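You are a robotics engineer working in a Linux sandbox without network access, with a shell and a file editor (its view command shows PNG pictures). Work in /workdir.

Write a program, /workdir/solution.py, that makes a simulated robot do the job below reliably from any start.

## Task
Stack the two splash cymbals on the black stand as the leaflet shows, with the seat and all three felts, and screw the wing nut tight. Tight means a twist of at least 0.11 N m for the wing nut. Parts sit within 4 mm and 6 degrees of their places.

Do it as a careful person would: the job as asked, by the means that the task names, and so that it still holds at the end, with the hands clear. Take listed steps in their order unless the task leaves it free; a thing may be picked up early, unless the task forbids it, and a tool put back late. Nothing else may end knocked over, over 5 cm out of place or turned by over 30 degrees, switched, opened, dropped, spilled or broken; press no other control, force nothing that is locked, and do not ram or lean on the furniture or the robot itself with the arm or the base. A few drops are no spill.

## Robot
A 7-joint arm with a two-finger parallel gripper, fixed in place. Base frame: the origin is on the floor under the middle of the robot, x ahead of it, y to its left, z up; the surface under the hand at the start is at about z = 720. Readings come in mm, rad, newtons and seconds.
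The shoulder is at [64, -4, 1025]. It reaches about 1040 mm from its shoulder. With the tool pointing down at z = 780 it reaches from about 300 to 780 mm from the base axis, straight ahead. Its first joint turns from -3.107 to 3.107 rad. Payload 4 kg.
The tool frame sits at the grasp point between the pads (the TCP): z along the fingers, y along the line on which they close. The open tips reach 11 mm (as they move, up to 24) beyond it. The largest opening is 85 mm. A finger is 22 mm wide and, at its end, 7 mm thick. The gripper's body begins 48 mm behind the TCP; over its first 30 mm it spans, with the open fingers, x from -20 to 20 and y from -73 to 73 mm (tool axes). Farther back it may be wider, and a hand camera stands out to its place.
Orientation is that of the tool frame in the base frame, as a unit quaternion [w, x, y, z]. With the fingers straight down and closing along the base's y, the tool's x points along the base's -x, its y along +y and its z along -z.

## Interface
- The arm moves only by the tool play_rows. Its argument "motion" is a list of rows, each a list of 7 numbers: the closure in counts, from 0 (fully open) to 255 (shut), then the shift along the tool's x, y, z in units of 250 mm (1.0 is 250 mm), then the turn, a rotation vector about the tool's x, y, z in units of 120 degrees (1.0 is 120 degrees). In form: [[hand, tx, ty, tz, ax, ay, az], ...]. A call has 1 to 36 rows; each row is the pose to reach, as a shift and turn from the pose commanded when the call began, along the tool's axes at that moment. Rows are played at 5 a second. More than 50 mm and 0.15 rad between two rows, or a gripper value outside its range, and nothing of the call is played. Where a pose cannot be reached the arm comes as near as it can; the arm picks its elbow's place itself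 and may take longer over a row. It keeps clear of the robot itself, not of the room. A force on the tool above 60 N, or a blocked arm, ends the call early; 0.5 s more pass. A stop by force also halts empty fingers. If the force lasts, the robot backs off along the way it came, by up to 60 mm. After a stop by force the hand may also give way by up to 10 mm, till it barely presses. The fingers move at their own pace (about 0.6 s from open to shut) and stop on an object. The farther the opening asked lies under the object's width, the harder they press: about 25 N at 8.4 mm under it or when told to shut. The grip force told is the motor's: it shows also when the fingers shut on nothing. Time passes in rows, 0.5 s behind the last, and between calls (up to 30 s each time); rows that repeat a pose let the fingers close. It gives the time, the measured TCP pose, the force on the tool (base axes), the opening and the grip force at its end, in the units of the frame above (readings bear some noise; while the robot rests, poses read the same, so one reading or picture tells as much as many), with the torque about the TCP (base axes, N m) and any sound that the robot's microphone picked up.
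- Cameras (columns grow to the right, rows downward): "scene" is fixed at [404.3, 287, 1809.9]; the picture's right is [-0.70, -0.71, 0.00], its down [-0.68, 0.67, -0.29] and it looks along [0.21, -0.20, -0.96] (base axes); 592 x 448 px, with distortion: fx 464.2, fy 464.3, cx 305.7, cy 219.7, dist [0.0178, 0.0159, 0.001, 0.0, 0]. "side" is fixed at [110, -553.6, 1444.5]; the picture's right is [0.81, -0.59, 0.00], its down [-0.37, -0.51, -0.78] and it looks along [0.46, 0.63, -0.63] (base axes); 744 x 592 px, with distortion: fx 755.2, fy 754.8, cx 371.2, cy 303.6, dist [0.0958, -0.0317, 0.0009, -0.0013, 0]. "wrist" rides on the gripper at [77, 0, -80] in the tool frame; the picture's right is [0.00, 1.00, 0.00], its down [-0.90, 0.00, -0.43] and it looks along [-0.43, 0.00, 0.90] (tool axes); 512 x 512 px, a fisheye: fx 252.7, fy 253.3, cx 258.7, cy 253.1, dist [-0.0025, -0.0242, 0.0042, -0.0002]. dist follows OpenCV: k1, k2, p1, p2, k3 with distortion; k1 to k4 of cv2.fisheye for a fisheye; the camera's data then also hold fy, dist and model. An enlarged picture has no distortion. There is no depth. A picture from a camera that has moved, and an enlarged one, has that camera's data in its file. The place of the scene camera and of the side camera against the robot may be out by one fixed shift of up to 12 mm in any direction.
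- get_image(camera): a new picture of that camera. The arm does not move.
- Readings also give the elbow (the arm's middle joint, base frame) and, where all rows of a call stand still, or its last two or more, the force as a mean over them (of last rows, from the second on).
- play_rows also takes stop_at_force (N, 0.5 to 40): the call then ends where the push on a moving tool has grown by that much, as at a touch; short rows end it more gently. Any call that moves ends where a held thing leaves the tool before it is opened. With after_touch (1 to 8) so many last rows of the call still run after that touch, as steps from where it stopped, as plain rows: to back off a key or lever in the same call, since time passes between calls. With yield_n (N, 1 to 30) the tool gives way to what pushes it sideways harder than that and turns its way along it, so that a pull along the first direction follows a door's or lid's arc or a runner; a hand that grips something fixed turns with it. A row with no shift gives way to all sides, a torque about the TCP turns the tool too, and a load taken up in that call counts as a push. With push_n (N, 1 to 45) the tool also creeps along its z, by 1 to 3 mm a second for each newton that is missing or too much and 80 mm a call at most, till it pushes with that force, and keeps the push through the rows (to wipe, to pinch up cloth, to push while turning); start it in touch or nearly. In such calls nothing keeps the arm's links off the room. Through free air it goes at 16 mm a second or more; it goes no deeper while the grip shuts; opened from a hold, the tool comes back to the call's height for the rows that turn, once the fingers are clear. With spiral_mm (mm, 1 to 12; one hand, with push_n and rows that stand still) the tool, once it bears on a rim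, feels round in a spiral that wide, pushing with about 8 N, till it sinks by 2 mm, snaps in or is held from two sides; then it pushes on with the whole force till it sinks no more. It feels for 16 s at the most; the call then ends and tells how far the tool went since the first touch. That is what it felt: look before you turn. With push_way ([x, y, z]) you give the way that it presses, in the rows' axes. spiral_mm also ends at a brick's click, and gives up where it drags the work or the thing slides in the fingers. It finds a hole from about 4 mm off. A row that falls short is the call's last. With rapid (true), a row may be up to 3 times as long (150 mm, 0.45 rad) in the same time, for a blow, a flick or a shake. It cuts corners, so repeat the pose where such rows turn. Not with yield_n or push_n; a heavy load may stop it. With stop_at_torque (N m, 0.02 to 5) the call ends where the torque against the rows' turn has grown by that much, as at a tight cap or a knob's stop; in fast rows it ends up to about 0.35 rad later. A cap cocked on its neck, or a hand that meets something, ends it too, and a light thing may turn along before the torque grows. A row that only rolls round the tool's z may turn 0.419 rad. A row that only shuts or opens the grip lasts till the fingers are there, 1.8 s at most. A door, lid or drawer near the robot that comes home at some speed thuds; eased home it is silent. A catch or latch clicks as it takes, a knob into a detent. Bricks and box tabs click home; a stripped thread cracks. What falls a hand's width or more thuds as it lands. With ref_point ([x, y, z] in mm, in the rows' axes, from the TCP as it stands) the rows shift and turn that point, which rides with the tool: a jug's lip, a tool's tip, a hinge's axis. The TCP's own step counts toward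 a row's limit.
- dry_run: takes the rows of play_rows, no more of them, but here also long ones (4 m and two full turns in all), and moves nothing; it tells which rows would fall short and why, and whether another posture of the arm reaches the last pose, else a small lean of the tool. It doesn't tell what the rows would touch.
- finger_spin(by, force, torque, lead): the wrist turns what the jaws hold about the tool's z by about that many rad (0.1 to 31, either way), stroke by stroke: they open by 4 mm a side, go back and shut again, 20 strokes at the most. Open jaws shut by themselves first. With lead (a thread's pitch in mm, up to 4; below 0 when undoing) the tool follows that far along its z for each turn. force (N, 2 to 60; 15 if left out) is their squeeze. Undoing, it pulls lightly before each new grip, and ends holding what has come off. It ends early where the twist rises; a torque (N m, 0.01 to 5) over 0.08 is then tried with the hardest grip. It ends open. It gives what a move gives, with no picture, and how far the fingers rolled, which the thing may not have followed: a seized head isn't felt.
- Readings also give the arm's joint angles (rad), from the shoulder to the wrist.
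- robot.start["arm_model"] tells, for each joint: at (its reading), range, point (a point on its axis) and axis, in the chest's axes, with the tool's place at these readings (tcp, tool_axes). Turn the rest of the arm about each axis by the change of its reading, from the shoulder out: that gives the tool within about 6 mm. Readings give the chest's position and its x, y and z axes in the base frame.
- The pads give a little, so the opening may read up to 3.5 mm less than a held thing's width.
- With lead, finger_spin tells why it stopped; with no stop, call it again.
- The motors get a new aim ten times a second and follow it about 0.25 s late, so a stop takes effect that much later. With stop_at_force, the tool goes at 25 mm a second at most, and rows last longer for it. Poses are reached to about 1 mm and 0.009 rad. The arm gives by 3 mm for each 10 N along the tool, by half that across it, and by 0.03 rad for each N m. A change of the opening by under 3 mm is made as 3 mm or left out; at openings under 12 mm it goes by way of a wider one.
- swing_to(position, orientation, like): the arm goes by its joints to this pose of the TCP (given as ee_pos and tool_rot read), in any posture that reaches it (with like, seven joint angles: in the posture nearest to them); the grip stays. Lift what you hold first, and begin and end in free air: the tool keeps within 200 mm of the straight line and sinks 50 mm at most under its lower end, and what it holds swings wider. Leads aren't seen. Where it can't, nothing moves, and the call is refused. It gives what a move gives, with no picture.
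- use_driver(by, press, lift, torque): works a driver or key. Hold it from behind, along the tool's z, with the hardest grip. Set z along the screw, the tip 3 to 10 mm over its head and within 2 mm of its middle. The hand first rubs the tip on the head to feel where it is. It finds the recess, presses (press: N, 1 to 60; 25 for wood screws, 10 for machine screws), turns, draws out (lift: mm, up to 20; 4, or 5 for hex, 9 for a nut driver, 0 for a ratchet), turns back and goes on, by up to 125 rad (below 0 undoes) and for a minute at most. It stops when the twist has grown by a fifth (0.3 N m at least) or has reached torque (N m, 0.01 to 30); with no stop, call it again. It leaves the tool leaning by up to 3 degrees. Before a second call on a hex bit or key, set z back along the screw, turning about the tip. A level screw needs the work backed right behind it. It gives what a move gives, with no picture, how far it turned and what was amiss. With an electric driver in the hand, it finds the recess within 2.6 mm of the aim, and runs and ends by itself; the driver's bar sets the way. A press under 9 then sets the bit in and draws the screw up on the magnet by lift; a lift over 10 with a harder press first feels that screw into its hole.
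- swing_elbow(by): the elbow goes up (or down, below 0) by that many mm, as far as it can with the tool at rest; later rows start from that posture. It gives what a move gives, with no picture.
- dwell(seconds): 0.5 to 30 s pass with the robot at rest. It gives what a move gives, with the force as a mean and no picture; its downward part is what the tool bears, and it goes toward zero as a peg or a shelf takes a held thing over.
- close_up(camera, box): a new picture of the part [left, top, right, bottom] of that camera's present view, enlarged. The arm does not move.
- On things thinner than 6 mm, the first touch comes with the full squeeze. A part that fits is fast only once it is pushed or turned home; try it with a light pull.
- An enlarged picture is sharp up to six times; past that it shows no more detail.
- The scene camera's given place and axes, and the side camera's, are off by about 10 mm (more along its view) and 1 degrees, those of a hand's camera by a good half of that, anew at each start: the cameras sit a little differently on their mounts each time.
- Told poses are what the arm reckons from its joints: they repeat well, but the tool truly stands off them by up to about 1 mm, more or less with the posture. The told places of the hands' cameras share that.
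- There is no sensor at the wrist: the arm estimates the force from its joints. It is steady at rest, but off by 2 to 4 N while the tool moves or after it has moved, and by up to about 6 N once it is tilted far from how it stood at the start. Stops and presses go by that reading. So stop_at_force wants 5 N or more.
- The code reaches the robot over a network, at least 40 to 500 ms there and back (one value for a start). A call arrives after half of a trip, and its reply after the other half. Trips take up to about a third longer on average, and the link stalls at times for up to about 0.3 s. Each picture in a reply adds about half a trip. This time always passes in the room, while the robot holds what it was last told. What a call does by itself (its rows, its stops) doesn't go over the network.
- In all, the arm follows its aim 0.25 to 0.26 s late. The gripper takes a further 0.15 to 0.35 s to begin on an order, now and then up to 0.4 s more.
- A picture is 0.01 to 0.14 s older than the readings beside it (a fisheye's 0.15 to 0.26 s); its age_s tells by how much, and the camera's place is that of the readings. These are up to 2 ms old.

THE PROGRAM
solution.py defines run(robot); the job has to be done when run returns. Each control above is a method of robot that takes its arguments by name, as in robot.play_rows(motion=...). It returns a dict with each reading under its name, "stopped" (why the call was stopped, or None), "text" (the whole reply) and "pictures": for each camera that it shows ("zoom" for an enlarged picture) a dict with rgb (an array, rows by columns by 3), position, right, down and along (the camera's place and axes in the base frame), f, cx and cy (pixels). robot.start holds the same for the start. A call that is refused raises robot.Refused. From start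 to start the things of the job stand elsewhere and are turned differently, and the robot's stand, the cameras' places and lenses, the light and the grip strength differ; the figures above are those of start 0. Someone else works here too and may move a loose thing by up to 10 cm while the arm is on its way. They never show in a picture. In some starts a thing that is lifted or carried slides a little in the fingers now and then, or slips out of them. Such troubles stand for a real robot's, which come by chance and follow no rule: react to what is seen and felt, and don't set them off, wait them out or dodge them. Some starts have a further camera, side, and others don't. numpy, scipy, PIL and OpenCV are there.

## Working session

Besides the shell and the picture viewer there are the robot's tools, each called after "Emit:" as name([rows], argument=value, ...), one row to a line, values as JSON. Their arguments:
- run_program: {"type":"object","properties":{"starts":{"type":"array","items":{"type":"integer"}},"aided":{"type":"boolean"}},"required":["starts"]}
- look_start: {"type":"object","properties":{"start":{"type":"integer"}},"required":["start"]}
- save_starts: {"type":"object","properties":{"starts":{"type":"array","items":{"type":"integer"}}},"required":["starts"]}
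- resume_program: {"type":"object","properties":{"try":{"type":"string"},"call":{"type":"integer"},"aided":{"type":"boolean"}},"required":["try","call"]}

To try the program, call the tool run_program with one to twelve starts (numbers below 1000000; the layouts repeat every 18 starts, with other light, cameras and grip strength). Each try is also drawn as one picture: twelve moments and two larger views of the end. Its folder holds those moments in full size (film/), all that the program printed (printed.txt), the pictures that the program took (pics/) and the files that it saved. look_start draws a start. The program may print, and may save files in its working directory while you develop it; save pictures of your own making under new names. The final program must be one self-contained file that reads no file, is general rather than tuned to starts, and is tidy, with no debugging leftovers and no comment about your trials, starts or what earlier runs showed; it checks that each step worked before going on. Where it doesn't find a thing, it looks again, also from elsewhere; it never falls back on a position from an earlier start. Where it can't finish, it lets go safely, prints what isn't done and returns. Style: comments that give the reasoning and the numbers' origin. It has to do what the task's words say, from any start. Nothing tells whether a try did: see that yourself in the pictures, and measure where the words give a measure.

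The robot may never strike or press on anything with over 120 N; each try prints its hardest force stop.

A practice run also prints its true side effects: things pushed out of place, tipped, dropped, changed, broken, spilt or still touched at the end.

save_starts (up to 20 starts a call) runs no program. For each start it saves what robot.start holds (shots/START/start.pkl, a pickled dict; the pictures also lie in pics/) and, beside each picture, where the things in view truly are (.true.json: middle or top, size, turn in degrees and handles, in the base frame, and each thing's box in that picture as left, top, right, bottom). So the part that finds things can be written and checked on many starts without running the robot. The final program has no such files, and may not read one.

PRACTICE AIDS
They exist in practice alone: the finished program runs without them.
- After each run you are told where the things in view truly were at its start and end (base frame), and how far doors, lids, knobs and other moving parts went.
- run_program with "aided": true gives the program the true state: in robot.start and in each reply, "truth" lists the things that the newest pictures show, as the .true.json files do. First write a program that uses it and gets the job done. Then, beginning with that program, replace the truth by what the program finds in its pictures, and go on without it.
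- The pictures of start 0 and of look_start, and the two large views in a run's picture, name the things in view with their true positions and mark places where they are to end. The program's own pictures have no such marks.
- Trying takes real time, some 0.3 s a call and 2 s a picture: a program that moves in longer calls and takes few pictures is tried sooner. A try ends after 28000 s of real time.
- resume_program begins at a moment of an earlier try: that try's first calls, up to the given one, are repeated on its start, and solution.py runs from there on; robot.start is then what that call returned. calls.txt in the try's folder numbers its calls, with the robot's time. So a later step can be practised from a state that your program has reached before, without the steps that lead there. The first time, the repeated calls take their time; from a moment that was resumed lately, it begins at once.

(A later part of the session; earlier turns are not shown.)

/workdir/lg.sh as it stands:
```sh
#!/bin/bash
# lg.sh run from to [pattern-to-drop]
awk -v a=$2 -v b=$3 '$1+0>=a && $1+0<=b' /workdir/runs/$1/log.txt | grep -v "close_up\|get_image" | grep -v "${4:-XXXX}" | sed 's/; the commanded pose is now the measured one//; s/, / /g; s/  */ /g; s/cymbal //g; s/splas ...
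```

```bash
cd /workdir && W=150 ./lg.sh 014_start38 58 118 "BENCH\|FIND.*update\|GRIP\|is_on"; echo; grep -B7 -A4 "left the tool" runs/014_start36/log.txt | grep -v "close_up" | cut -c1-170;  echo; grep -B7 -A3 "left the tool" runs/014_start43/log.txt | grep -v "close_up\|PRINT" | cut -c1-150
```

```text
 59.3 #36 move<travel<add 7 p [400.3 -0.1 1060.5] F [0.5 -0.1 -0.4] Tz -0.08 w 85.1 0.1 q3/7 0.681 -0.456 
 59.3 IS_ON seat True
 63.3 #40 move<travel<pick 7 p [466.4 -170.1 935.9] F [-0.4 0.7 0.6] Tz -0.14 w 54.0 0.1 q3/7 1.134 0.632 
 64.9 #41 move<pick<take 5 p [465.6 -170.5 800.4] F [-0.7 0.5 0.0] Tz -0.14 w 54.0 0.0 q3/7 0.942 0.819 
 64.9 FIND f023 sight<pick<take felt [ 466.9 -171.4 720. ] d [ 0.7 -1.2 -0. ] tilt 0.0 sup 0.92
 66.0 #43 move<pick<take 2 p [466.6 -171.4 777.5] F [-0.6 0.3 1.8] Tz -0.02 w 54.0 0.1 q3/7 0.895 0.853 
 67.9 #44 feel<pick<take 7 {'stop_at_force': 8} p [466.6 -171.2 745.1] F [-1.3 -0.5 0.3] Tz -0.08 w 54.0 0.2 q3/7 0.846 0.909 
 67.9 FIND f024 sight<pick<take felt [ 466.4 -171.6 720. ] d [-0.5 -0.2 -0. ] tilt 0.0 sup 0.96
 70.7 #46 grip<pick<take 4 p [467.4 -171.2 746.0] F [-2.1 -0.6 -0.1] Tz -0.08 w 40.3 0.0 q3/7 0.848 0.906 STOP stopped in row 4: the held thing left t
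 70.7 TRUE felt [467.0 -172.0 726.0] tilt 0 yaw 18.0 [720.0 733.0]
 70.7 PRINT the arm stopped: stopped in row 4: the held thing left the tool; looking again
 72.5 #47 grip<withdraw<add 4 p [467.4 -171.2 746.0] F [-1.9 -0.5 -0.2] Tz -0.11 w 54.9 0.0 q3/7 0.848 0.906 
 74.2 #48 move<withdraw<add 6 p [467.1 -170.9 935.9] F [-0.3 2.2 1.0] Tz -0.19 w 54.9 0.0 q3/7 1.134 0.632 
 76.7 #49 move<travel<add 7 p [400.3 -0.9 1060.7] F [-0.6 -1.2 0.1] Tz 0.07 w 84.8 0.0 q3/7 0.646 -0.41 
 76.7 IS_ON felt True
 81.1 #53 move<travel<pick 10 p [567.0 -135.3 934.9] F [-0.4 0.8 1.0] Tz -0.03 w 54.0 0.1 q3/7 0.916 -0.489 
 82.7 #54 move<pick<gather 5 p [585.7 -167.0 800.0] F [0.8 1.5 0.1] Tz -0.13 w 54.0 0.1 q3/7 0.716 -0.361 
 82.7 FIND f028 sight<pick<gather felt [ 593.5 -181.9 720. ] d [-1.8 0.7 -0. ] tilt 0.0 sup 0.76
 83.8 #56 move<pick<gather 2 p [586.9 -171.6 778.0] F [0.2 1.2 0.0] Tz -0.15 w 54.0 0.1 q3/7 0.7 -0.319 
 85.7 #57 feel<pick<gather 7 {'stop_at_force': 8} p [590.6 -178.4 747.5] F [-0.1 1.3 1.4] Tz -0.16 w 54.0 0.0 q3/7 0.651 -0.295 
 85.7 FIND f029 sight<pick<gather felt [ 593.9 -181.5 720. ] d [ 0.3 0.3 -0. ] tilt 0.0 sup 0.82
 88.5 #59 grip<pick<gather 4 p [590.9 -178.4 748.6] F [-1.3 1.0 5.4] Tz -0.13 w 28.3 13.7 q3/7 0.653 -0.298 
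 88.5 TRUE felt [593.0 -183.0 727.0] tilt 0 yaw 99.0 [720.0 733.0]
 88.5 PRINT the jaws missed the felt; looking again
 90.1 #60 grip<withdraw<add 4 p [590.9 -178.5 747.6] F [-0.6 0.6 1.2] Tz -0.17 w 42.0 0.0 q3/7 0.651 -0.297 
 90.1 TRUE felt [593.0 -183.0 726.0] tilt 0 yaw 99.0 [720.0 733.0]
 91.9 #61 move<withdraw<add 6 p [565.7 -134.4 935.9] F [-0.9 1.1 0.1] Tz 0.01 w 42.0 0.1 q3/7 0.93 -0.492 
 94.4 #62 move<travel<add 10 p [400.6 -0.3 1060.6] F [0.8 -0.6 -1.8] Tz -0.11 w 84.8 0.0 q3/7 0.677 -0.44 
 94.4 IS_ON large False
 99.0 #66 move<travel<pick 10 p [566.0 -136.6 935.7] F [-1.4 1.9 0.4] Tz -0.02 w 54.0 0.1 q3/7 0.962 -0.461 
 100.5 #67 move<pick<gather 5 p [583.8 -168.1 800.3] F [-0.1 1.1 1.2] Tz -0.13 w 54.0 0.1 q3/7 0.77 -0.305 
 100.5 FIND f033 sight<pick<gather felt [ 592.2 -183.2 720. ] d [-1. 1. -0.] tilt 0.0 sup 0.83
 101.7 #69 move<pick<gather 2 p [585.7 -172.1 778.3] F [-0.1 0.5 1.3] Tz 0.17 w 54.0 0.1 q3/7 0.731 -0.286 
 103.6 #70 feel<pick<gather 7 {'stop_at_force': 8} p [590.3 -180.3 746.9] F [-0.3 0.8 1.1] Tz -0.1 w 54.0 0.0 q3/7 0.679 -0.26 
 103.6 FIND f034 sight<pick<gather felt [ 591.6 -183.6 720. ] d [-0.5 -0.3 -0. ] tilt 0.0 sup 0.82
 106.4 #72 grip<pick<gather 4 p [590.5 -179.9 748.1] F [-0.2 1.0 1.6] Tz -0.09 w 28.3 13.7 q3/7 0.681 -0.262 
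 106.4 TRUE felt [592.0 -184.0 727.0] tilt 0 yaw 100.0 [720.0 733.0]
 106.4 PRINT the jaws missed the felt; looking again
 107.9 #73 grip<withdraw<add 4 p [590.5 -179.9 748.0] F [-0.1 0.9 1.1] Tz -0.08 w 42.8 0.1 q3/7 0.681 -0.262 
 107.9 TRUE felt [592.0 -184.0 726.0] tilt 0 yaw 100.0 [720.0 733.0]
 109.7 #74 move<withdraw<add 6 p [564.2 -136.2 936.1] F [-1.1 0.0 0.0] Tz -0.06 w 42.3 0.0 q3/7 0.97 -0.457 
 112.2 #75 move<travel<add 10 p [400.6 -0.3 1060.5] F [-0.7 -0.5 -1.3] Tz -0.08 w 85.1 0.1 q3/7 0.7 -0.475 
 112.2 IS_ON large False
 116.7 #79 move<travel<pick 10 p [564.3 -138.3 935.3] F [-1.1 2.2 0.3] Tz -0.05 w 54.3 0.0 q3/7 0.983 -0.447 

 139.6 #104 move<pick<take 5  p [559.3, -38.2, 799.3] F [-1.0, -1.3, 0.1] Tz 0.12 w 54.4 0.1 q3/7 0.075 0.143 
 139.6    FIND f054 sight<pick<take felt [559.7 -40.6 720. ] d [ 0.1 -1.9 -0. ] tilt 0.0 sup 0.90
 140.8 #106 move<pick<take 2  p [559.7, -40.7, 777.5] F [-0.6, -1.0, 0.3] Tz 0.07 w 54.4 0.1 q3/7 0.073 0.143 
 142.8 #107 feel<pick<take 7 {'stop_at_force': 8} p [560.1, -39.8, 745.1] F [-0.7, -0.3, -1.4] Tz -0.01 w 54.4 0.1 q3/7 0.068 0.145 
 142.8    FIND f055 sight<pick<take felt [558.2 -40.7 720. ] d [-1.4 -0.1 -0. ] tilt 0.0 sup 0.78
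 145.4 #109 grip<pick<take 4  p [560.1, -40.3, 745.6] F [-0.1, -0.5, -0.8] Tz 0.16 w 32.9 1.2 q3/7 0.068 0.145 STOP stopped in row 4: the held thing left the tool; the co
 145.4       TRUE cymbal felt [561.0, -40.0, 727.0] tilt 0 yaw -75.0 [720.0, 733.0]
 145.4 PRINT the arm stopped: stopped in row 4: the held thing left the tool; the commanded pose is now the measured one; looking again
 147.2 #110 grip<withdraw<add 4  p [560.1, -40.3, 745.5] F [0.1, -0.7, -0.9] Tz 0.15 w 47.4 0.0 q3/7 0.068 0.145 
 149.0 #111 move<withdraw<add 6  p [560.5, -39.3, 936.6] F [0.1, 0.0, -0.3] Tz -0.1 w 47.4 0.0 q3/7 0.087 0.117 
 151.0 #112 move<travel<add 7  p [399.4, 0.1, 1059.4] F [-0.5, 0.2, -0.8] Tz 0.22 w 85.1 0.1 q3/7 0.026 0.002 

 182.0    FIND f055 sight<pick<gather felt [738.4 190.1 720. ] d [-1.3 -2.4  0. ] tilt 0.0 sup 0.97
 183.4 #124 move<pick<gather 2  p [736.6, 178.1, 778.3] F [-1.0, 0.0, 1.0] Tz 0.14 w 54.5 0.0 q3/7 0.265 1.485 
 185.5 #125 feel<pick<gather 7 {'stop_at_force': 8} p [737.5, 185.7, 747.1] F [-0.1, -0.9, 0.1] Tz 0.25 w 54.5 0.0 q3/7 0.251 1.487 
 185.5    FIND f056 sight<pick<gather felt [738.3 189.7 720. ] d [-0.1 -0.4  0. ] tilt 0.0 sup 0.95
 187.7 #127 grip<pick<gather 4  p [737.9, 185.7, 748.4] F [-0.5, 0.0, 2.6] Tz 0.11 w 32.5 5.0 q3/7 0.253 1.48 
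 187.7       TRUE cymbal felt [739.0, 192.0, 727.0] tilt 0 yaw -162.0 [720.0, 733.0]
 189.9 #128 move<pick<gather 9  p [729.3, 138.5, 923.6] F [-0.3, 0.4, 0.0] Tz 0.09 w 31.3 0.1 q3/7 0.283 1.438 STOP stopped in row 8: the held thing l
 189.9       TEXT .09] | gripper_width: 31.3 | gripper_force: 0.1 | joint angles: [0.182, 0.969, 0.283, 0.742, -0.492, 1.414, 1.438] | elbow: [403.2, 
 189.9       TRUE cymbal felt [735.0, 153.0, 726.0] tilt 0 yaw -164.0 [720.0, 733.0]
 191.0 #129 move<withdraw<add 2  p [728.8, 135.2, 936.1] F [-1.0, 1.0, 0.6] Tz 0.08 w 31.3 0.1 q3/7 0.281 1.431 
 193.5 #130 move<travel<put_down 9  p [586.2, 148.0, 936.2] F [0.4, -0.7, 1.3] Tz 0.16 w 31.3 0.1 q3/7 0.621 0.483 
 195.4 #131 move<put_down<withdraw 6  p [586.3, 148.3, 762.9] F [-0.4, 0.7, 2.7] Tz 0.09 w 31.3 0.0 q3/7 0.356 0.737 
--
 372.2    FIND f100 sight<pick<gather nut [ 680.1 -151.7  720. ] d [-1.5  0.  -0. ] tilt 0.0 sup 0.95
 373.6 #251 move<pick<gather 2  p [680.2, -151.4, 778.5] F [-1.1, 2.0, 0.2] Tz 0.08 w 37.7 0.0 q3/7 0.243 0.129 
 375.7 #252 feel<pick<gather 7 {'stop_at_force': 8} p [680.7, -151.2, 746.6] F [-1.1, -0.3, 0.8] Tz 0.18 w 37.7 0.0 q3/7 0.234 0.133 
 375.7    FIND f101 sight<pick<gather nut [ 679.7 -151.8  720. ] d [-0.4 -0.1  0. ] tilt 0.0 sup 0.97
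 377.9 #254 grip<pick<gather 4  p [680.8, -151.3, 746.9] F [-0.9, -0.2, 0.7] Tz 0.17 w 22.0 21.5 q3/7 0.234 0.133 
 377.9       TRUE wing nut [681.0, -151.0, 733.0] tilt 0 yaw 164.0 [720.0, 745.0]
 379.6 #255 move<pick<gather 8  p [679.9, -151.7, 869.3] F [0.6, 0.6, -0.3] Tz 0.04 w 0.0 18.2 q3/7 0.276 0.12 STOP stopped in row 5: the held thing l
 379.6       TRUE wing nut [704.0, -59.0, 732.0] tilt 0 yaw -178.0 [720.0, 745.0]
 381.5 #256 grip<withdraw<add 4  p [680.0, -151.8, 869.6] F [0.5, 0.9, -0.5] Tz 0.04 w 13.9 0.1 q3/7 0.276 0.12 
 382.8 #257 move<withdraw<add 3  p [680.5, -152.0, 936.2] F [-0.5, 1.2, -0.2] Tz -0.04 w 13.9 0.1 q3/7 0.279 0.101 
 385.6 #258 move<travel<add 10  p [399.3, -0.1, 1059.8] F [-0.2, 0.6, 1.4] Tz -0.01 w 85.3 0.1 q3/7 0.113 -0.045 
```

```bash
cd /workdir && wc -l src/*.py dev_tail.py && cat src/a_head.py src/a_parts.py src/b_view.py
```

```text
   55 src/a_head.py
   45 src/a_parts.py
   70 src/b_view.py
  161 src/c_rings.py
   77 src/d_calib.py
  209 src/e_arm.py
  181 src/f_bench.py
  522 src/g_job.py
   92 dev_tail.py
 1412 total
"""Stack two splash cymbals on their stand and tighten the wing nut.

The leaflet's order is: seat (disc down), felt, large cymbal (bell up), felt,
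small cymbal (bell up), felt, wing nut.  Every part is a body of revolution, so
one routine finds them all: it fits their circular edges in the pictures.  A part
and the rod are measured in the same picture just before they meet, so that the
camera's errors and any slide in the fingers drop out.

Lengths are in mm and angles in degrees, unless a comment says otherwise.
"""
from copy import copy
from dataclasses import dataclass
from itertools import product

import cv2
import numpy as np
from scipy.optimize import least_squares
from scipy.spatial.transform import Rotation

UP = np.array([0.0, 0.0, 1.0])
TABLE = 720.0                   # height of the table top, from the task's text


class Trouble(Exception):
    """A step did not go as it should."""


def rot(axis, degrees):
    return Rotation.from_euler(axis, degrees, degrees=True).as_matrix()


def rotvec(vector):
    return Rotation.from_rotvec(vector).as_matrix()


def unit(vector):
    return vector / np.linalg.norm(vector, axis=-1, keepdims=True)


def at(place, z):
    return np.array([place[0], place[1], z], float)


def gap(a, b):
    """Distance between two places, seen from above."""
    return float(np.hypot(a[0] - b[0], a[1] - b[1]))


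def bearing(vector):
    return float(np.degrees(np.arctan2(vector[1], vector[0])))


def wrap(angle, period=360.0):
    return (angle + period / 2) % period - period / 2


# ---------------------------------------------------------------- the parts
# All sizes were measured in enlarged pictures.  Heights count from a part's foot, the face
# that it rests on; a cymbal's foot is the underside of its bell.

WHOLE, NEAR = "whole", "near half"


@dataclass(frozen=True)
class Part:
    name: str
    rings: tuple                # circular edges: (radius, height, how much of it shows)
    solids: tuple               # cylinders that enclose it: (radius, from, to)
    rise: float = 0.0           # how much higher the next part lies on the stack
    width: float = 0.0          # where the jaws take it
    opening: float = 0.0        # of the jaws, to go round it
    squeeze: float = 0.0        # opening asked, to hold it
    tips: float = 0.0           # height of the finger tips when they hold it

    @property
    def radius(self):
        return max(radius for radius, _, _ in self.solids)


STAND = Part("stand", ((69.7, 9.0, WHOLE), (12.4, 85.0, WHOLE)),
             ((70, 0, 12), (40, 0, 20), (13, 0, 85), (6, 0, 151)), rise=85.0)
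ROD_TIP = ((3.15, 0.0, WHOLE),)
ROD_TOP = TABLE + 151.0
SLEEVE_TOP = TABLE + 131.0      # of the seat, once it is on the stand
PITCH = 1.25                    # of the rod's thread
REST = Part("rest", (), ((50, 0, 15), (17, 0, 70), (6, 0, 80)), rise=69.6)

SEAT = Part("seat", ((20.0, 8.0, WHOLE), (6.25, 46.0, WHOLE), (4.55, 46.0, WHOLE), (20.0, 0.0, NEAR)),
            ((20, 0, 8), (6.5, 0, 46)), rise=8.0, width=12.5, opening=30, squeeze=0, tips=20)
# A felt is held lightly: squashed, its hole no longer passes the seat's sleeve.
FELT = Part("felt", ((19.0, 12.7, WHOLE), (7.5, 12.7, WHOLE), (19.0, 0.0, NEAR)),
            ((19, 0, 13),), rise=12.7, width=38, opening=54, squeeze=31, tips=2.5)
NUT = Part("wing nut", ((10.55, 17.0, WHOLE), (4.3, 17.0, WHOLE)),
           ((11, 0, 17), (26, 4, 25)), width=22, opening=38, squeeze=0, tips=3.0)
LARGE = Part("large cymbal", ((100.0, -21.0, WHOLE), (7.5, 1.3, WHOLE)),
             ((100, -22, -17), (75, -18, -13), (39, -14, 2)), rise=1.5)
SMALL = Part("small cymbal", ((76.0, -18.0, WHOLE), (7.5, 1.3, WHOLE)),
             ((76, -19, -13), (39, -14, 2)), rise=1.5)
ORDER = (SEAT, FELT, LARGE, FELT, SMALL, FELT, NUT)


# ---------------------------------------------------------------- pictures

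class View:
    """A picture with its lens and the pose of its camera."""

    def __init__(self, picture, mount=np.zeros(6)):
        self.picture = picture
        self.colours = np.asarray(picture["rgb"], np.float32)[..., :3]
        told = np.column_stack([picture[k] for k in ("right", "down", "along")])
        # mount: the camera's shift and turn (rad) from where it is told to be.
        self.position = np.asarray(picture["position"], float) + told @ mount[:3]
        self.axes = told @ rotvec(mount[3:])

    def project(self, points):
        """Pixels of points of the base frame."""
        lens = self.picture
        x, y, z = np.moveaxis((np.asarray(points, float) - self.position) @ self.axes, -1, 0)
        if lens.get("model") == "fisheye":
            r = np.maximum(np.hypot(x, y), 1e-9)
            t = np.minimum(np.arctan2(r, z), 1.5)
            scale = t * np.polyval([*lens["dist"][::-1], 1], t * t) / r
            a, b = x * scale, y * scale
        else:
            a, b = x / np.maximum(z, 1e-3), y / np.maximum(z, 1e-3)
            if lens.get("dist") is not None:
                k1, k2, p1, p2, k3 = lens["dist"]
                q = np.minimum(a * a + b * b, 2.0)
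                scale = np.polyval([k3, k2, k1, 1], q)
                a, b = (a * scale + 2 * p1 * a * b + p2 * (q + 2 * a * a),
                        b * scale + 2 * p2 * a * b + p1 * (q + 2 * b * b))
        return np.stack([lens["f"] * a + lens["cx"],
                         (lens.get("fy") or lens["f"]) * b + lens["cy"]], -1)

    def holds(self, pixels, margin=2):
        """Which pixels lie in the picture; a fisheye's corners are black."""
        height, width = self.colours.shape[:2]
        inside = ((pixels >= margin) & (pixels <= (width - 1 - margin, height - 1 - margin))).all(-1)
        if self.picture.get("model") == "fisheye":
            centre = (self.picture["cx"], self.picture["cy"])
            inside &= np.linalg.norm(pixels - centre, axis=-1) < 0.5 * width - margin
        return inside

    def plan(self, points):
        """The colours at a grid of points, and which of them are in view."""
        pixels = self.project(points)
        return sample(self.colours, pixels), self.holds(pixels)


def sample(image, pixels):
    """Interpolated values of an image at an array (rows, columns, 2) of pixels."""
    return cv2.remap(image, pixels.astype(np.float32), None, cv2.INTER_LINEAR,
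                     borderMode=cv2.BORDER_REPLICATE)


def grid(centre, half, step):
    """A level grid of points; rows run along x and columns along y."""
    dx, dy = (np.arange(-h, h + step / 2, step) for h in np.broadcast_to(half, 2))
    x, y = np.meshgrid(centre[0] + dx, centre[1] + dy, indexing="ij")
    return np.stack([x, y, np.full_like(x, centre[2])], -1)


def blur(image, sigma):
    return cv2.GaussianBlur(image, (0, 0), sigma)


def disc(radius):
    size = 2 * int(round(radius)) + 1
    return cv2.getStructuringElement(cv2.MORPH_ELLIPSE, (size, size))
```

```bash
cd /workdir && cat src/c_rings.py src/d_calib.py
```

```text
# ---------------------------------------------------------------- fitting circular edges

def tone(colours):
    """Compressed colours, so that edges in shade count as much as lit ones."""
    return np.log(colours + 30.0)


def edge_directions(colours):
    """Per pixel (cos, sin) of twice the edge's angle, fading out for faint edges."""
    image = blur(tone(colours), 0.8)
    gx = cv2.Sobel(image, cv2.CV_32F, 0, 1, scale=1 / 8)
    gy = cv2.Sobel(image, cv2.CV_32F, 1, 0, scale=1 / 8)
    xx, yy, xy = (gx * gx).sum(-1), (gy * gy).sum(-1), (gx * gy).sum(-1)
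    total = xx + yy + 0.05 ** 2          # 5 % per step lies well above the grain
    return (xx - yy) / total, 2 * xy / total


def ring_scores(view, rings, centre, half, step):
    """For each place of a level grid, how well an upright part there explains the picture."""
    whole = [(r, h) for r, h, seen in rings if seen == WHOLE and r > 2.5 * step]
    total = 0.0
    for radius, height in whole:
        pad = int(radius / step) + 3
        points = grid(centre + height * UP, np.add(half, pad * step), step)
        colours, inside = view.plan(points)
        x, y = np.mgrid[-pad:pad + 1, -pad:pad + 1]
        band = np.exp(-(np.hypot(x, y) - radius / step) ** 2)
        twice = 2 * np.arctan2(y, x)
        for field, wave in zip(edge_directions(colours), (np.cos(twice), np.sin(twice))):
            kernel = (band * wave / band.sum()).astype(np.float32)
            total = total + cv2.filter2D(field * inside, -1, kernel)[pad:-pad, pad:-pad]
    return total / len(whole), grid(centre, half, step)


def peaks(scores, points, count, apart):
    """The best places of a score map, at least so far apart, with their scores."""
    scores = scores.copy()
    for _ in range(count):
        best = np.unravel_index(np.argmax(scores), scores.shape)
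        yield points[best], float(scores[best])
        scores[np.linalg.norm(points - points[best], axis=-1) < apart] = -np.inf


class Fit:
    """Where a part is: the middle of its foot, its axis, and the share of its edges seen there."""

    def __init__(self, foot, axis=UP, support=0.0):
        self.foot, self.axis, self.support = np.array(foot, float), np.array(axis, float), support

    @property
    def tilt(self):
        return float(np.degrees(np.arccos(np.clip(self.axis[2], -1, 1))))

    def point(self, height):
        return self.foot + height * self.axis


def ring_points(fit, radius, height, count=72):
    """Points round a ring of a part, and the outward directions there."""
    first = unit(np.cross([0.0, 1.0, 0.0], fit.axis))
    turn = np.linspace(0, 2 * np.pi, count, endpoint=False)[:, None]
    spokes = np.cos(turn) * first + np.sin(turn) * np.cross(fit.axis, first)
    return fit.point(height) + radius * spokes, spokes


def ring_offsets(view, ring, fit, reach):
    """Look across one ring for its edge.  Per point: how it moves with the part's pose, how far
    off the edge is (both in mm across the line of sight), how clear it is, and a pixel's size."""
    radius, height, seen = ring
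    points, spokes = ring_points(fit, radius, height, 72 if radius < 30 else 144)
    facing = (spokes * unit(view.position - points)).sum(1)
    pixels = view.project(points)
    keep = view.holds(pixels, 4) & ((seen == WHOLE) | (facing > 0.05))
    if keep.sum() < 3:
        return None
    points, spokes, pixels = points[keep], spokes[keep], pixels[keep]
    shifts = np.stack([view.project(points + e) - pixels for e in np.eye(3)], -1)
    along = unit(np.einsum("nij,nj->ni", shifts, np.cross(fit.axis, spokes)))
    normal = along[:, ::-1] * (1, -1)
    pixel = np.sqrt(2 / (shifts ** 2).sum((1, 2)))

    reach = max(reach, 2.0 * pixel.mean())
    step = max(0.6 * pixel.mean(), reach / 16)
    offsets = np.arange(-reach - 2 * step, reach + 2.5 * step, step)
    lines = pixels[:, None] + offsets[None, :, None] * (normal / pixel[:, None])[:, None]
    profile = cv2.GaussianBlur(tone(sample(view.colours, lines)), (5, 1), 1.0)
    slope = np.linalg.norm(np.gradient(profile, axis=1), axis=-1)
    crest = np.zeros_like(slope, bool)
    crest[:, 1:-1] = (slope[:, 1:-1] >= slope[:, :-2]) & (slope[:, 1:-1] > slope[:, 2:])
    # Of several edges on a line, a clear one near the expected place is the right one.
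    merit = crest * np.sqrt(slope) * np.exp(-0.5 * (offsets / (0.6 * reach)) ** 2)
    rows, best = np.arange(len(points)), np.clip(merit.argmax(1), 1, len(offsets) - 2)
    before, top, after = (slope[rows, best + k] for k in (-1, 0, 1))
    found = offsets[best] + step * np.clip(
        0.5 * (before - after) / np.minimum(before - 2 * top + after, -1e-9), -1, 1)
    clear = crest[rows, best] * top ** 2 / (top ** 2 + 0.015 ** 2)

    moves = np.einsum("ni,nij->nj", normal, shifts) * pixel[:, None]
    lever = np.cross(points - fit.foot, moves)
    return np.column_stack([moves, lever[:, 1], -lever[:, 0]]), found, clear, pixel


def fit_rings(views, rings, start, reach=2.0, sideways=50.0, height=0.01, tilt=0.01):
    """Refine a part's pose; sideways, height and tilt say how far it may be off the start's."""
    fit = Fit(start.foot, start.axis)
    prior = 1 / np.array([sideways, sideways, height, np.radians(tilt), np.radians(tilt)])
    for width in (reach, reach, reach / 2, reach / 2, 0.7, 0.7):
        parts = [ring_offsets(view, ring, fit, width) for view in views for ring in rings]
        parts = [p for p in parts if p]
        if not parts:
            return Fit(start.foot, start.axis)
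        jacobian, found, clear, pixel = (np.concatenate(p) for p in zip(*parts))
        tolerance = np.maximum(0.3, 0.5 * pixel)
        so_far = np.r_[fit.foot - start.foot, (fit.axis - start.axis)[:2]]
        change = np.zeros(5)
        for scale in (max(width, 1.0) / 0.3, max(width, 1.0) / 0.6, 1.5, 1, 1):
            misfit = (found - jacobian @ change) / tolerance
            weight = clear / (1 + (misfit / scale) ** 2) ** 2 / (4 * tolerance) ** 2
            change = np.linalg.solve(jacobian.T * weight @ jacobian + np.diag(prior ** 2),
                                     jacobian.T * weight @ found - prior ** 2 * so_far)
        support = float(np.mean(clear * (np.abs(misfit) < 1.3)))
        fit = Fit(fit.foot + change[:3], unit(fit.axis + [*change[3:], 0]), support)
    return fit


def find(view, rings, guess, search, **freedom):
    """The best fit of a part that stands about upright, within a search distance of a guess."""
    step = min(2.0, min(radius for radius, _, _ in rings) / 6)
    scores, points = ring_scores(view, rings, guess.foot, search, step)
    fits = [fit_rings([view], rings, Fit(place, guess.axis), max(1.0, 1.5 * step), **freedom)
            for place, _ in peaks(scores, points, 3, 4 * step)]
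    return max(fits, key=lambda fit: fit.support)


def wing_bearing(view, nut):
    """The direction of the nut's wings, by the edges that run outward 14 to 24 mm from its axis."""
    points = grid(nut.point(22.0), 28, 0.5)
    cosine, sine = edge_directions(view.plan(points)[0])
    x, y = np.moveaxis(points[..., :2] - nut.point(22.0)[:2], -1, 0)
    scores = []
    for angle in np.radians(np.arange(0, 180, 2)):
        along = x * np.cos(angle) + y * np.sin(angle)
        across = y * np.cos(angle) - x * np.sin(angle)
        outward = -cosine * np.cos(2 * angle) - sine * np.sin(2 * angle)
        weight = np.exp(-((np.abs(across) - 2.75) / 2.0) ** 2) * (np.abs(np.abs(along) - 19) < 5)
        wings = [max((outward * weight)[side * along > 0].sum(), 0) for side in (1, -1)]
        scores.append(np.sqrt(wings).sum())
    return 2.0 * int(np.argmax(scores))


def ring_tone(view, fit, radius, height):
    """The typical red, green and blue tone round a ring of a part."""
    return np.median(tone(view.plan(ring_points(fit, radius, height)[0][None])[0][0]), axis=0)


def is_red(view, fit):
    """Felt is about 0.8 redder than green in tone, grey things about 0."""
    red, green, blue = ring_tone(view, fit, 13.0, 12.7)
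    return red - green > 0.35 and green - blue < 0.25


# ---------------------------------------------------------------- the table and the hand camera

WORK = (np.array([640.0, 0.0, TABLE]), (440, 560))     # middle and half size of what the arm reaches


def bare_table(colours, inside, step):
    """Where a plan view shows nothing but the table: smooth, and about as green as most of it."""
    shade = tone(blur(colours, 1.0))
    rough = np.sqrt(sum((np.gradient(shade, axis=k) ** 2).sum(-1) for k in (0, 1))) / step
    green = shade[..., 1] - shade[..., 0]
    smooth = inside & (rough < 0.02)
    usual = np.median(green[smooth & (green > np.percentile(green[smooth], 40))])
    return smooth & (green > usual - 0.11)


def table_matches(first, second, step=1.5, size=32, slack=8):
    """Pairs of table points at which two views show the same patch of the marbling."""
    points = grid(WORK[0], (360, 400), step)
    grain, clean = [], []
    for view in (first, second):
        colours, inside = view.plan(points)
        bare = cv2.erode(bare_table(colours, inside, step).astype(np.uint8), disc(6 / step))
        light = np.log(colours.sum(-1) + 30)
        weight = bare.astype(np.float32)
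        smooth = [blur(light * weight, s) / (blur(weight, s) + 1e-6) for s in (1.0, 4.0)]
        grain.append((smooth[0] - smooth[1]) * weight)
        clean.append(weight)
    pairs = []
    for i in range(slack, points.shape[0] - size - slack, size // 2):
        for j in range(slack, points.shape[1] - size - slack, size // 2):
            patch = np.s_[i:i + size, j:j + size]
            if min(clean[0][patch].mean(), clean[1][patch].mean()) < 0.9:
                continue
            around = grain[1][i - slack:i + size + slack, j - slack:j + size + slack]
            match = cv2.matchTemplate(around, grain[0][patch], cv2.TM_CCOEFF_NORMED)
            a, b = np.unravel_index(match.argmax(), match.shape)
            if match[a, b] < 0.55 or not (0 < a < 2 * slack and 0 < b < 2 * slack):
                continue
            slope = np.array([match[a + 1, b] - match[a - 1, b], match[a, b + 1] - match[a, b - 1]]) / 2
            mixed = (match[a + 1, b + 1] - match[a + 1, b - 1] - match[a - 1, b + 1] + match[a - 1, b - 1]) / 4
            curve = np.array([[match[a + 1, b] + match[a - 1, b] - 2 * match[a, b], mixed],
                              [mixed, match[a, b + 1] + match[a, b - 1] - 2 * match[a, b]]])
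            if np.linalg.eigvalsh(curve)[1] > -0.02:
                continue
            shift = np.array([a, b]) - slack - np.linalg.solve(curve, slope)
            here = points[patch].mean((0, 1))
            pairs.append([here, here + step * np.array([*shift, 0])])
    return np.reshape(pairs, (-1, 2, 3))


def calibrate(pictures):
    """The hand camera's mount: the one with which all pictures put the marbling in the same place."""
    mount = np.zeros(6)
    spread = np.r_[[6.0] * 3, np.radians([0.7] * 3)]       # what the task says it may be off by
    for slack in (12, 4):
        views = [View(p, mount) for p in pictures]
        seen = []
        for i, j in zip(*np.triu_indices(len(views), 1)):
            pairs = table_matches(views[i], views[j], slack=slack)
            seen.append([(k, (pairs[:, n] - views[k].position) @ views[k].axes) for n, k in enumerate((i, j))])

        def misfit(trial):
            moved = [View(p, trial) for p in pictures]
            apart = []
            for both in seen:
                ends = []
                for k, rays in both:
                    rays = rays @ moved[k].axes.T
                    ends.append(rays[:, :2] * (TABLE - moved[k].position[2]) / rays[:, 2:] + moved[k].position[:2])
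                apart.append((ends[0] - ends[1]).ravel())
            return np.concatenate([*apart, 0.3 * trial / spread])

        for scale in (3.0, 0.5):
            solved = least_squares(misfit, mount, x_scale=spread, loss="cauchy", f_scale=scale)
            mount = solved.x
    return mount, solved.fun
```

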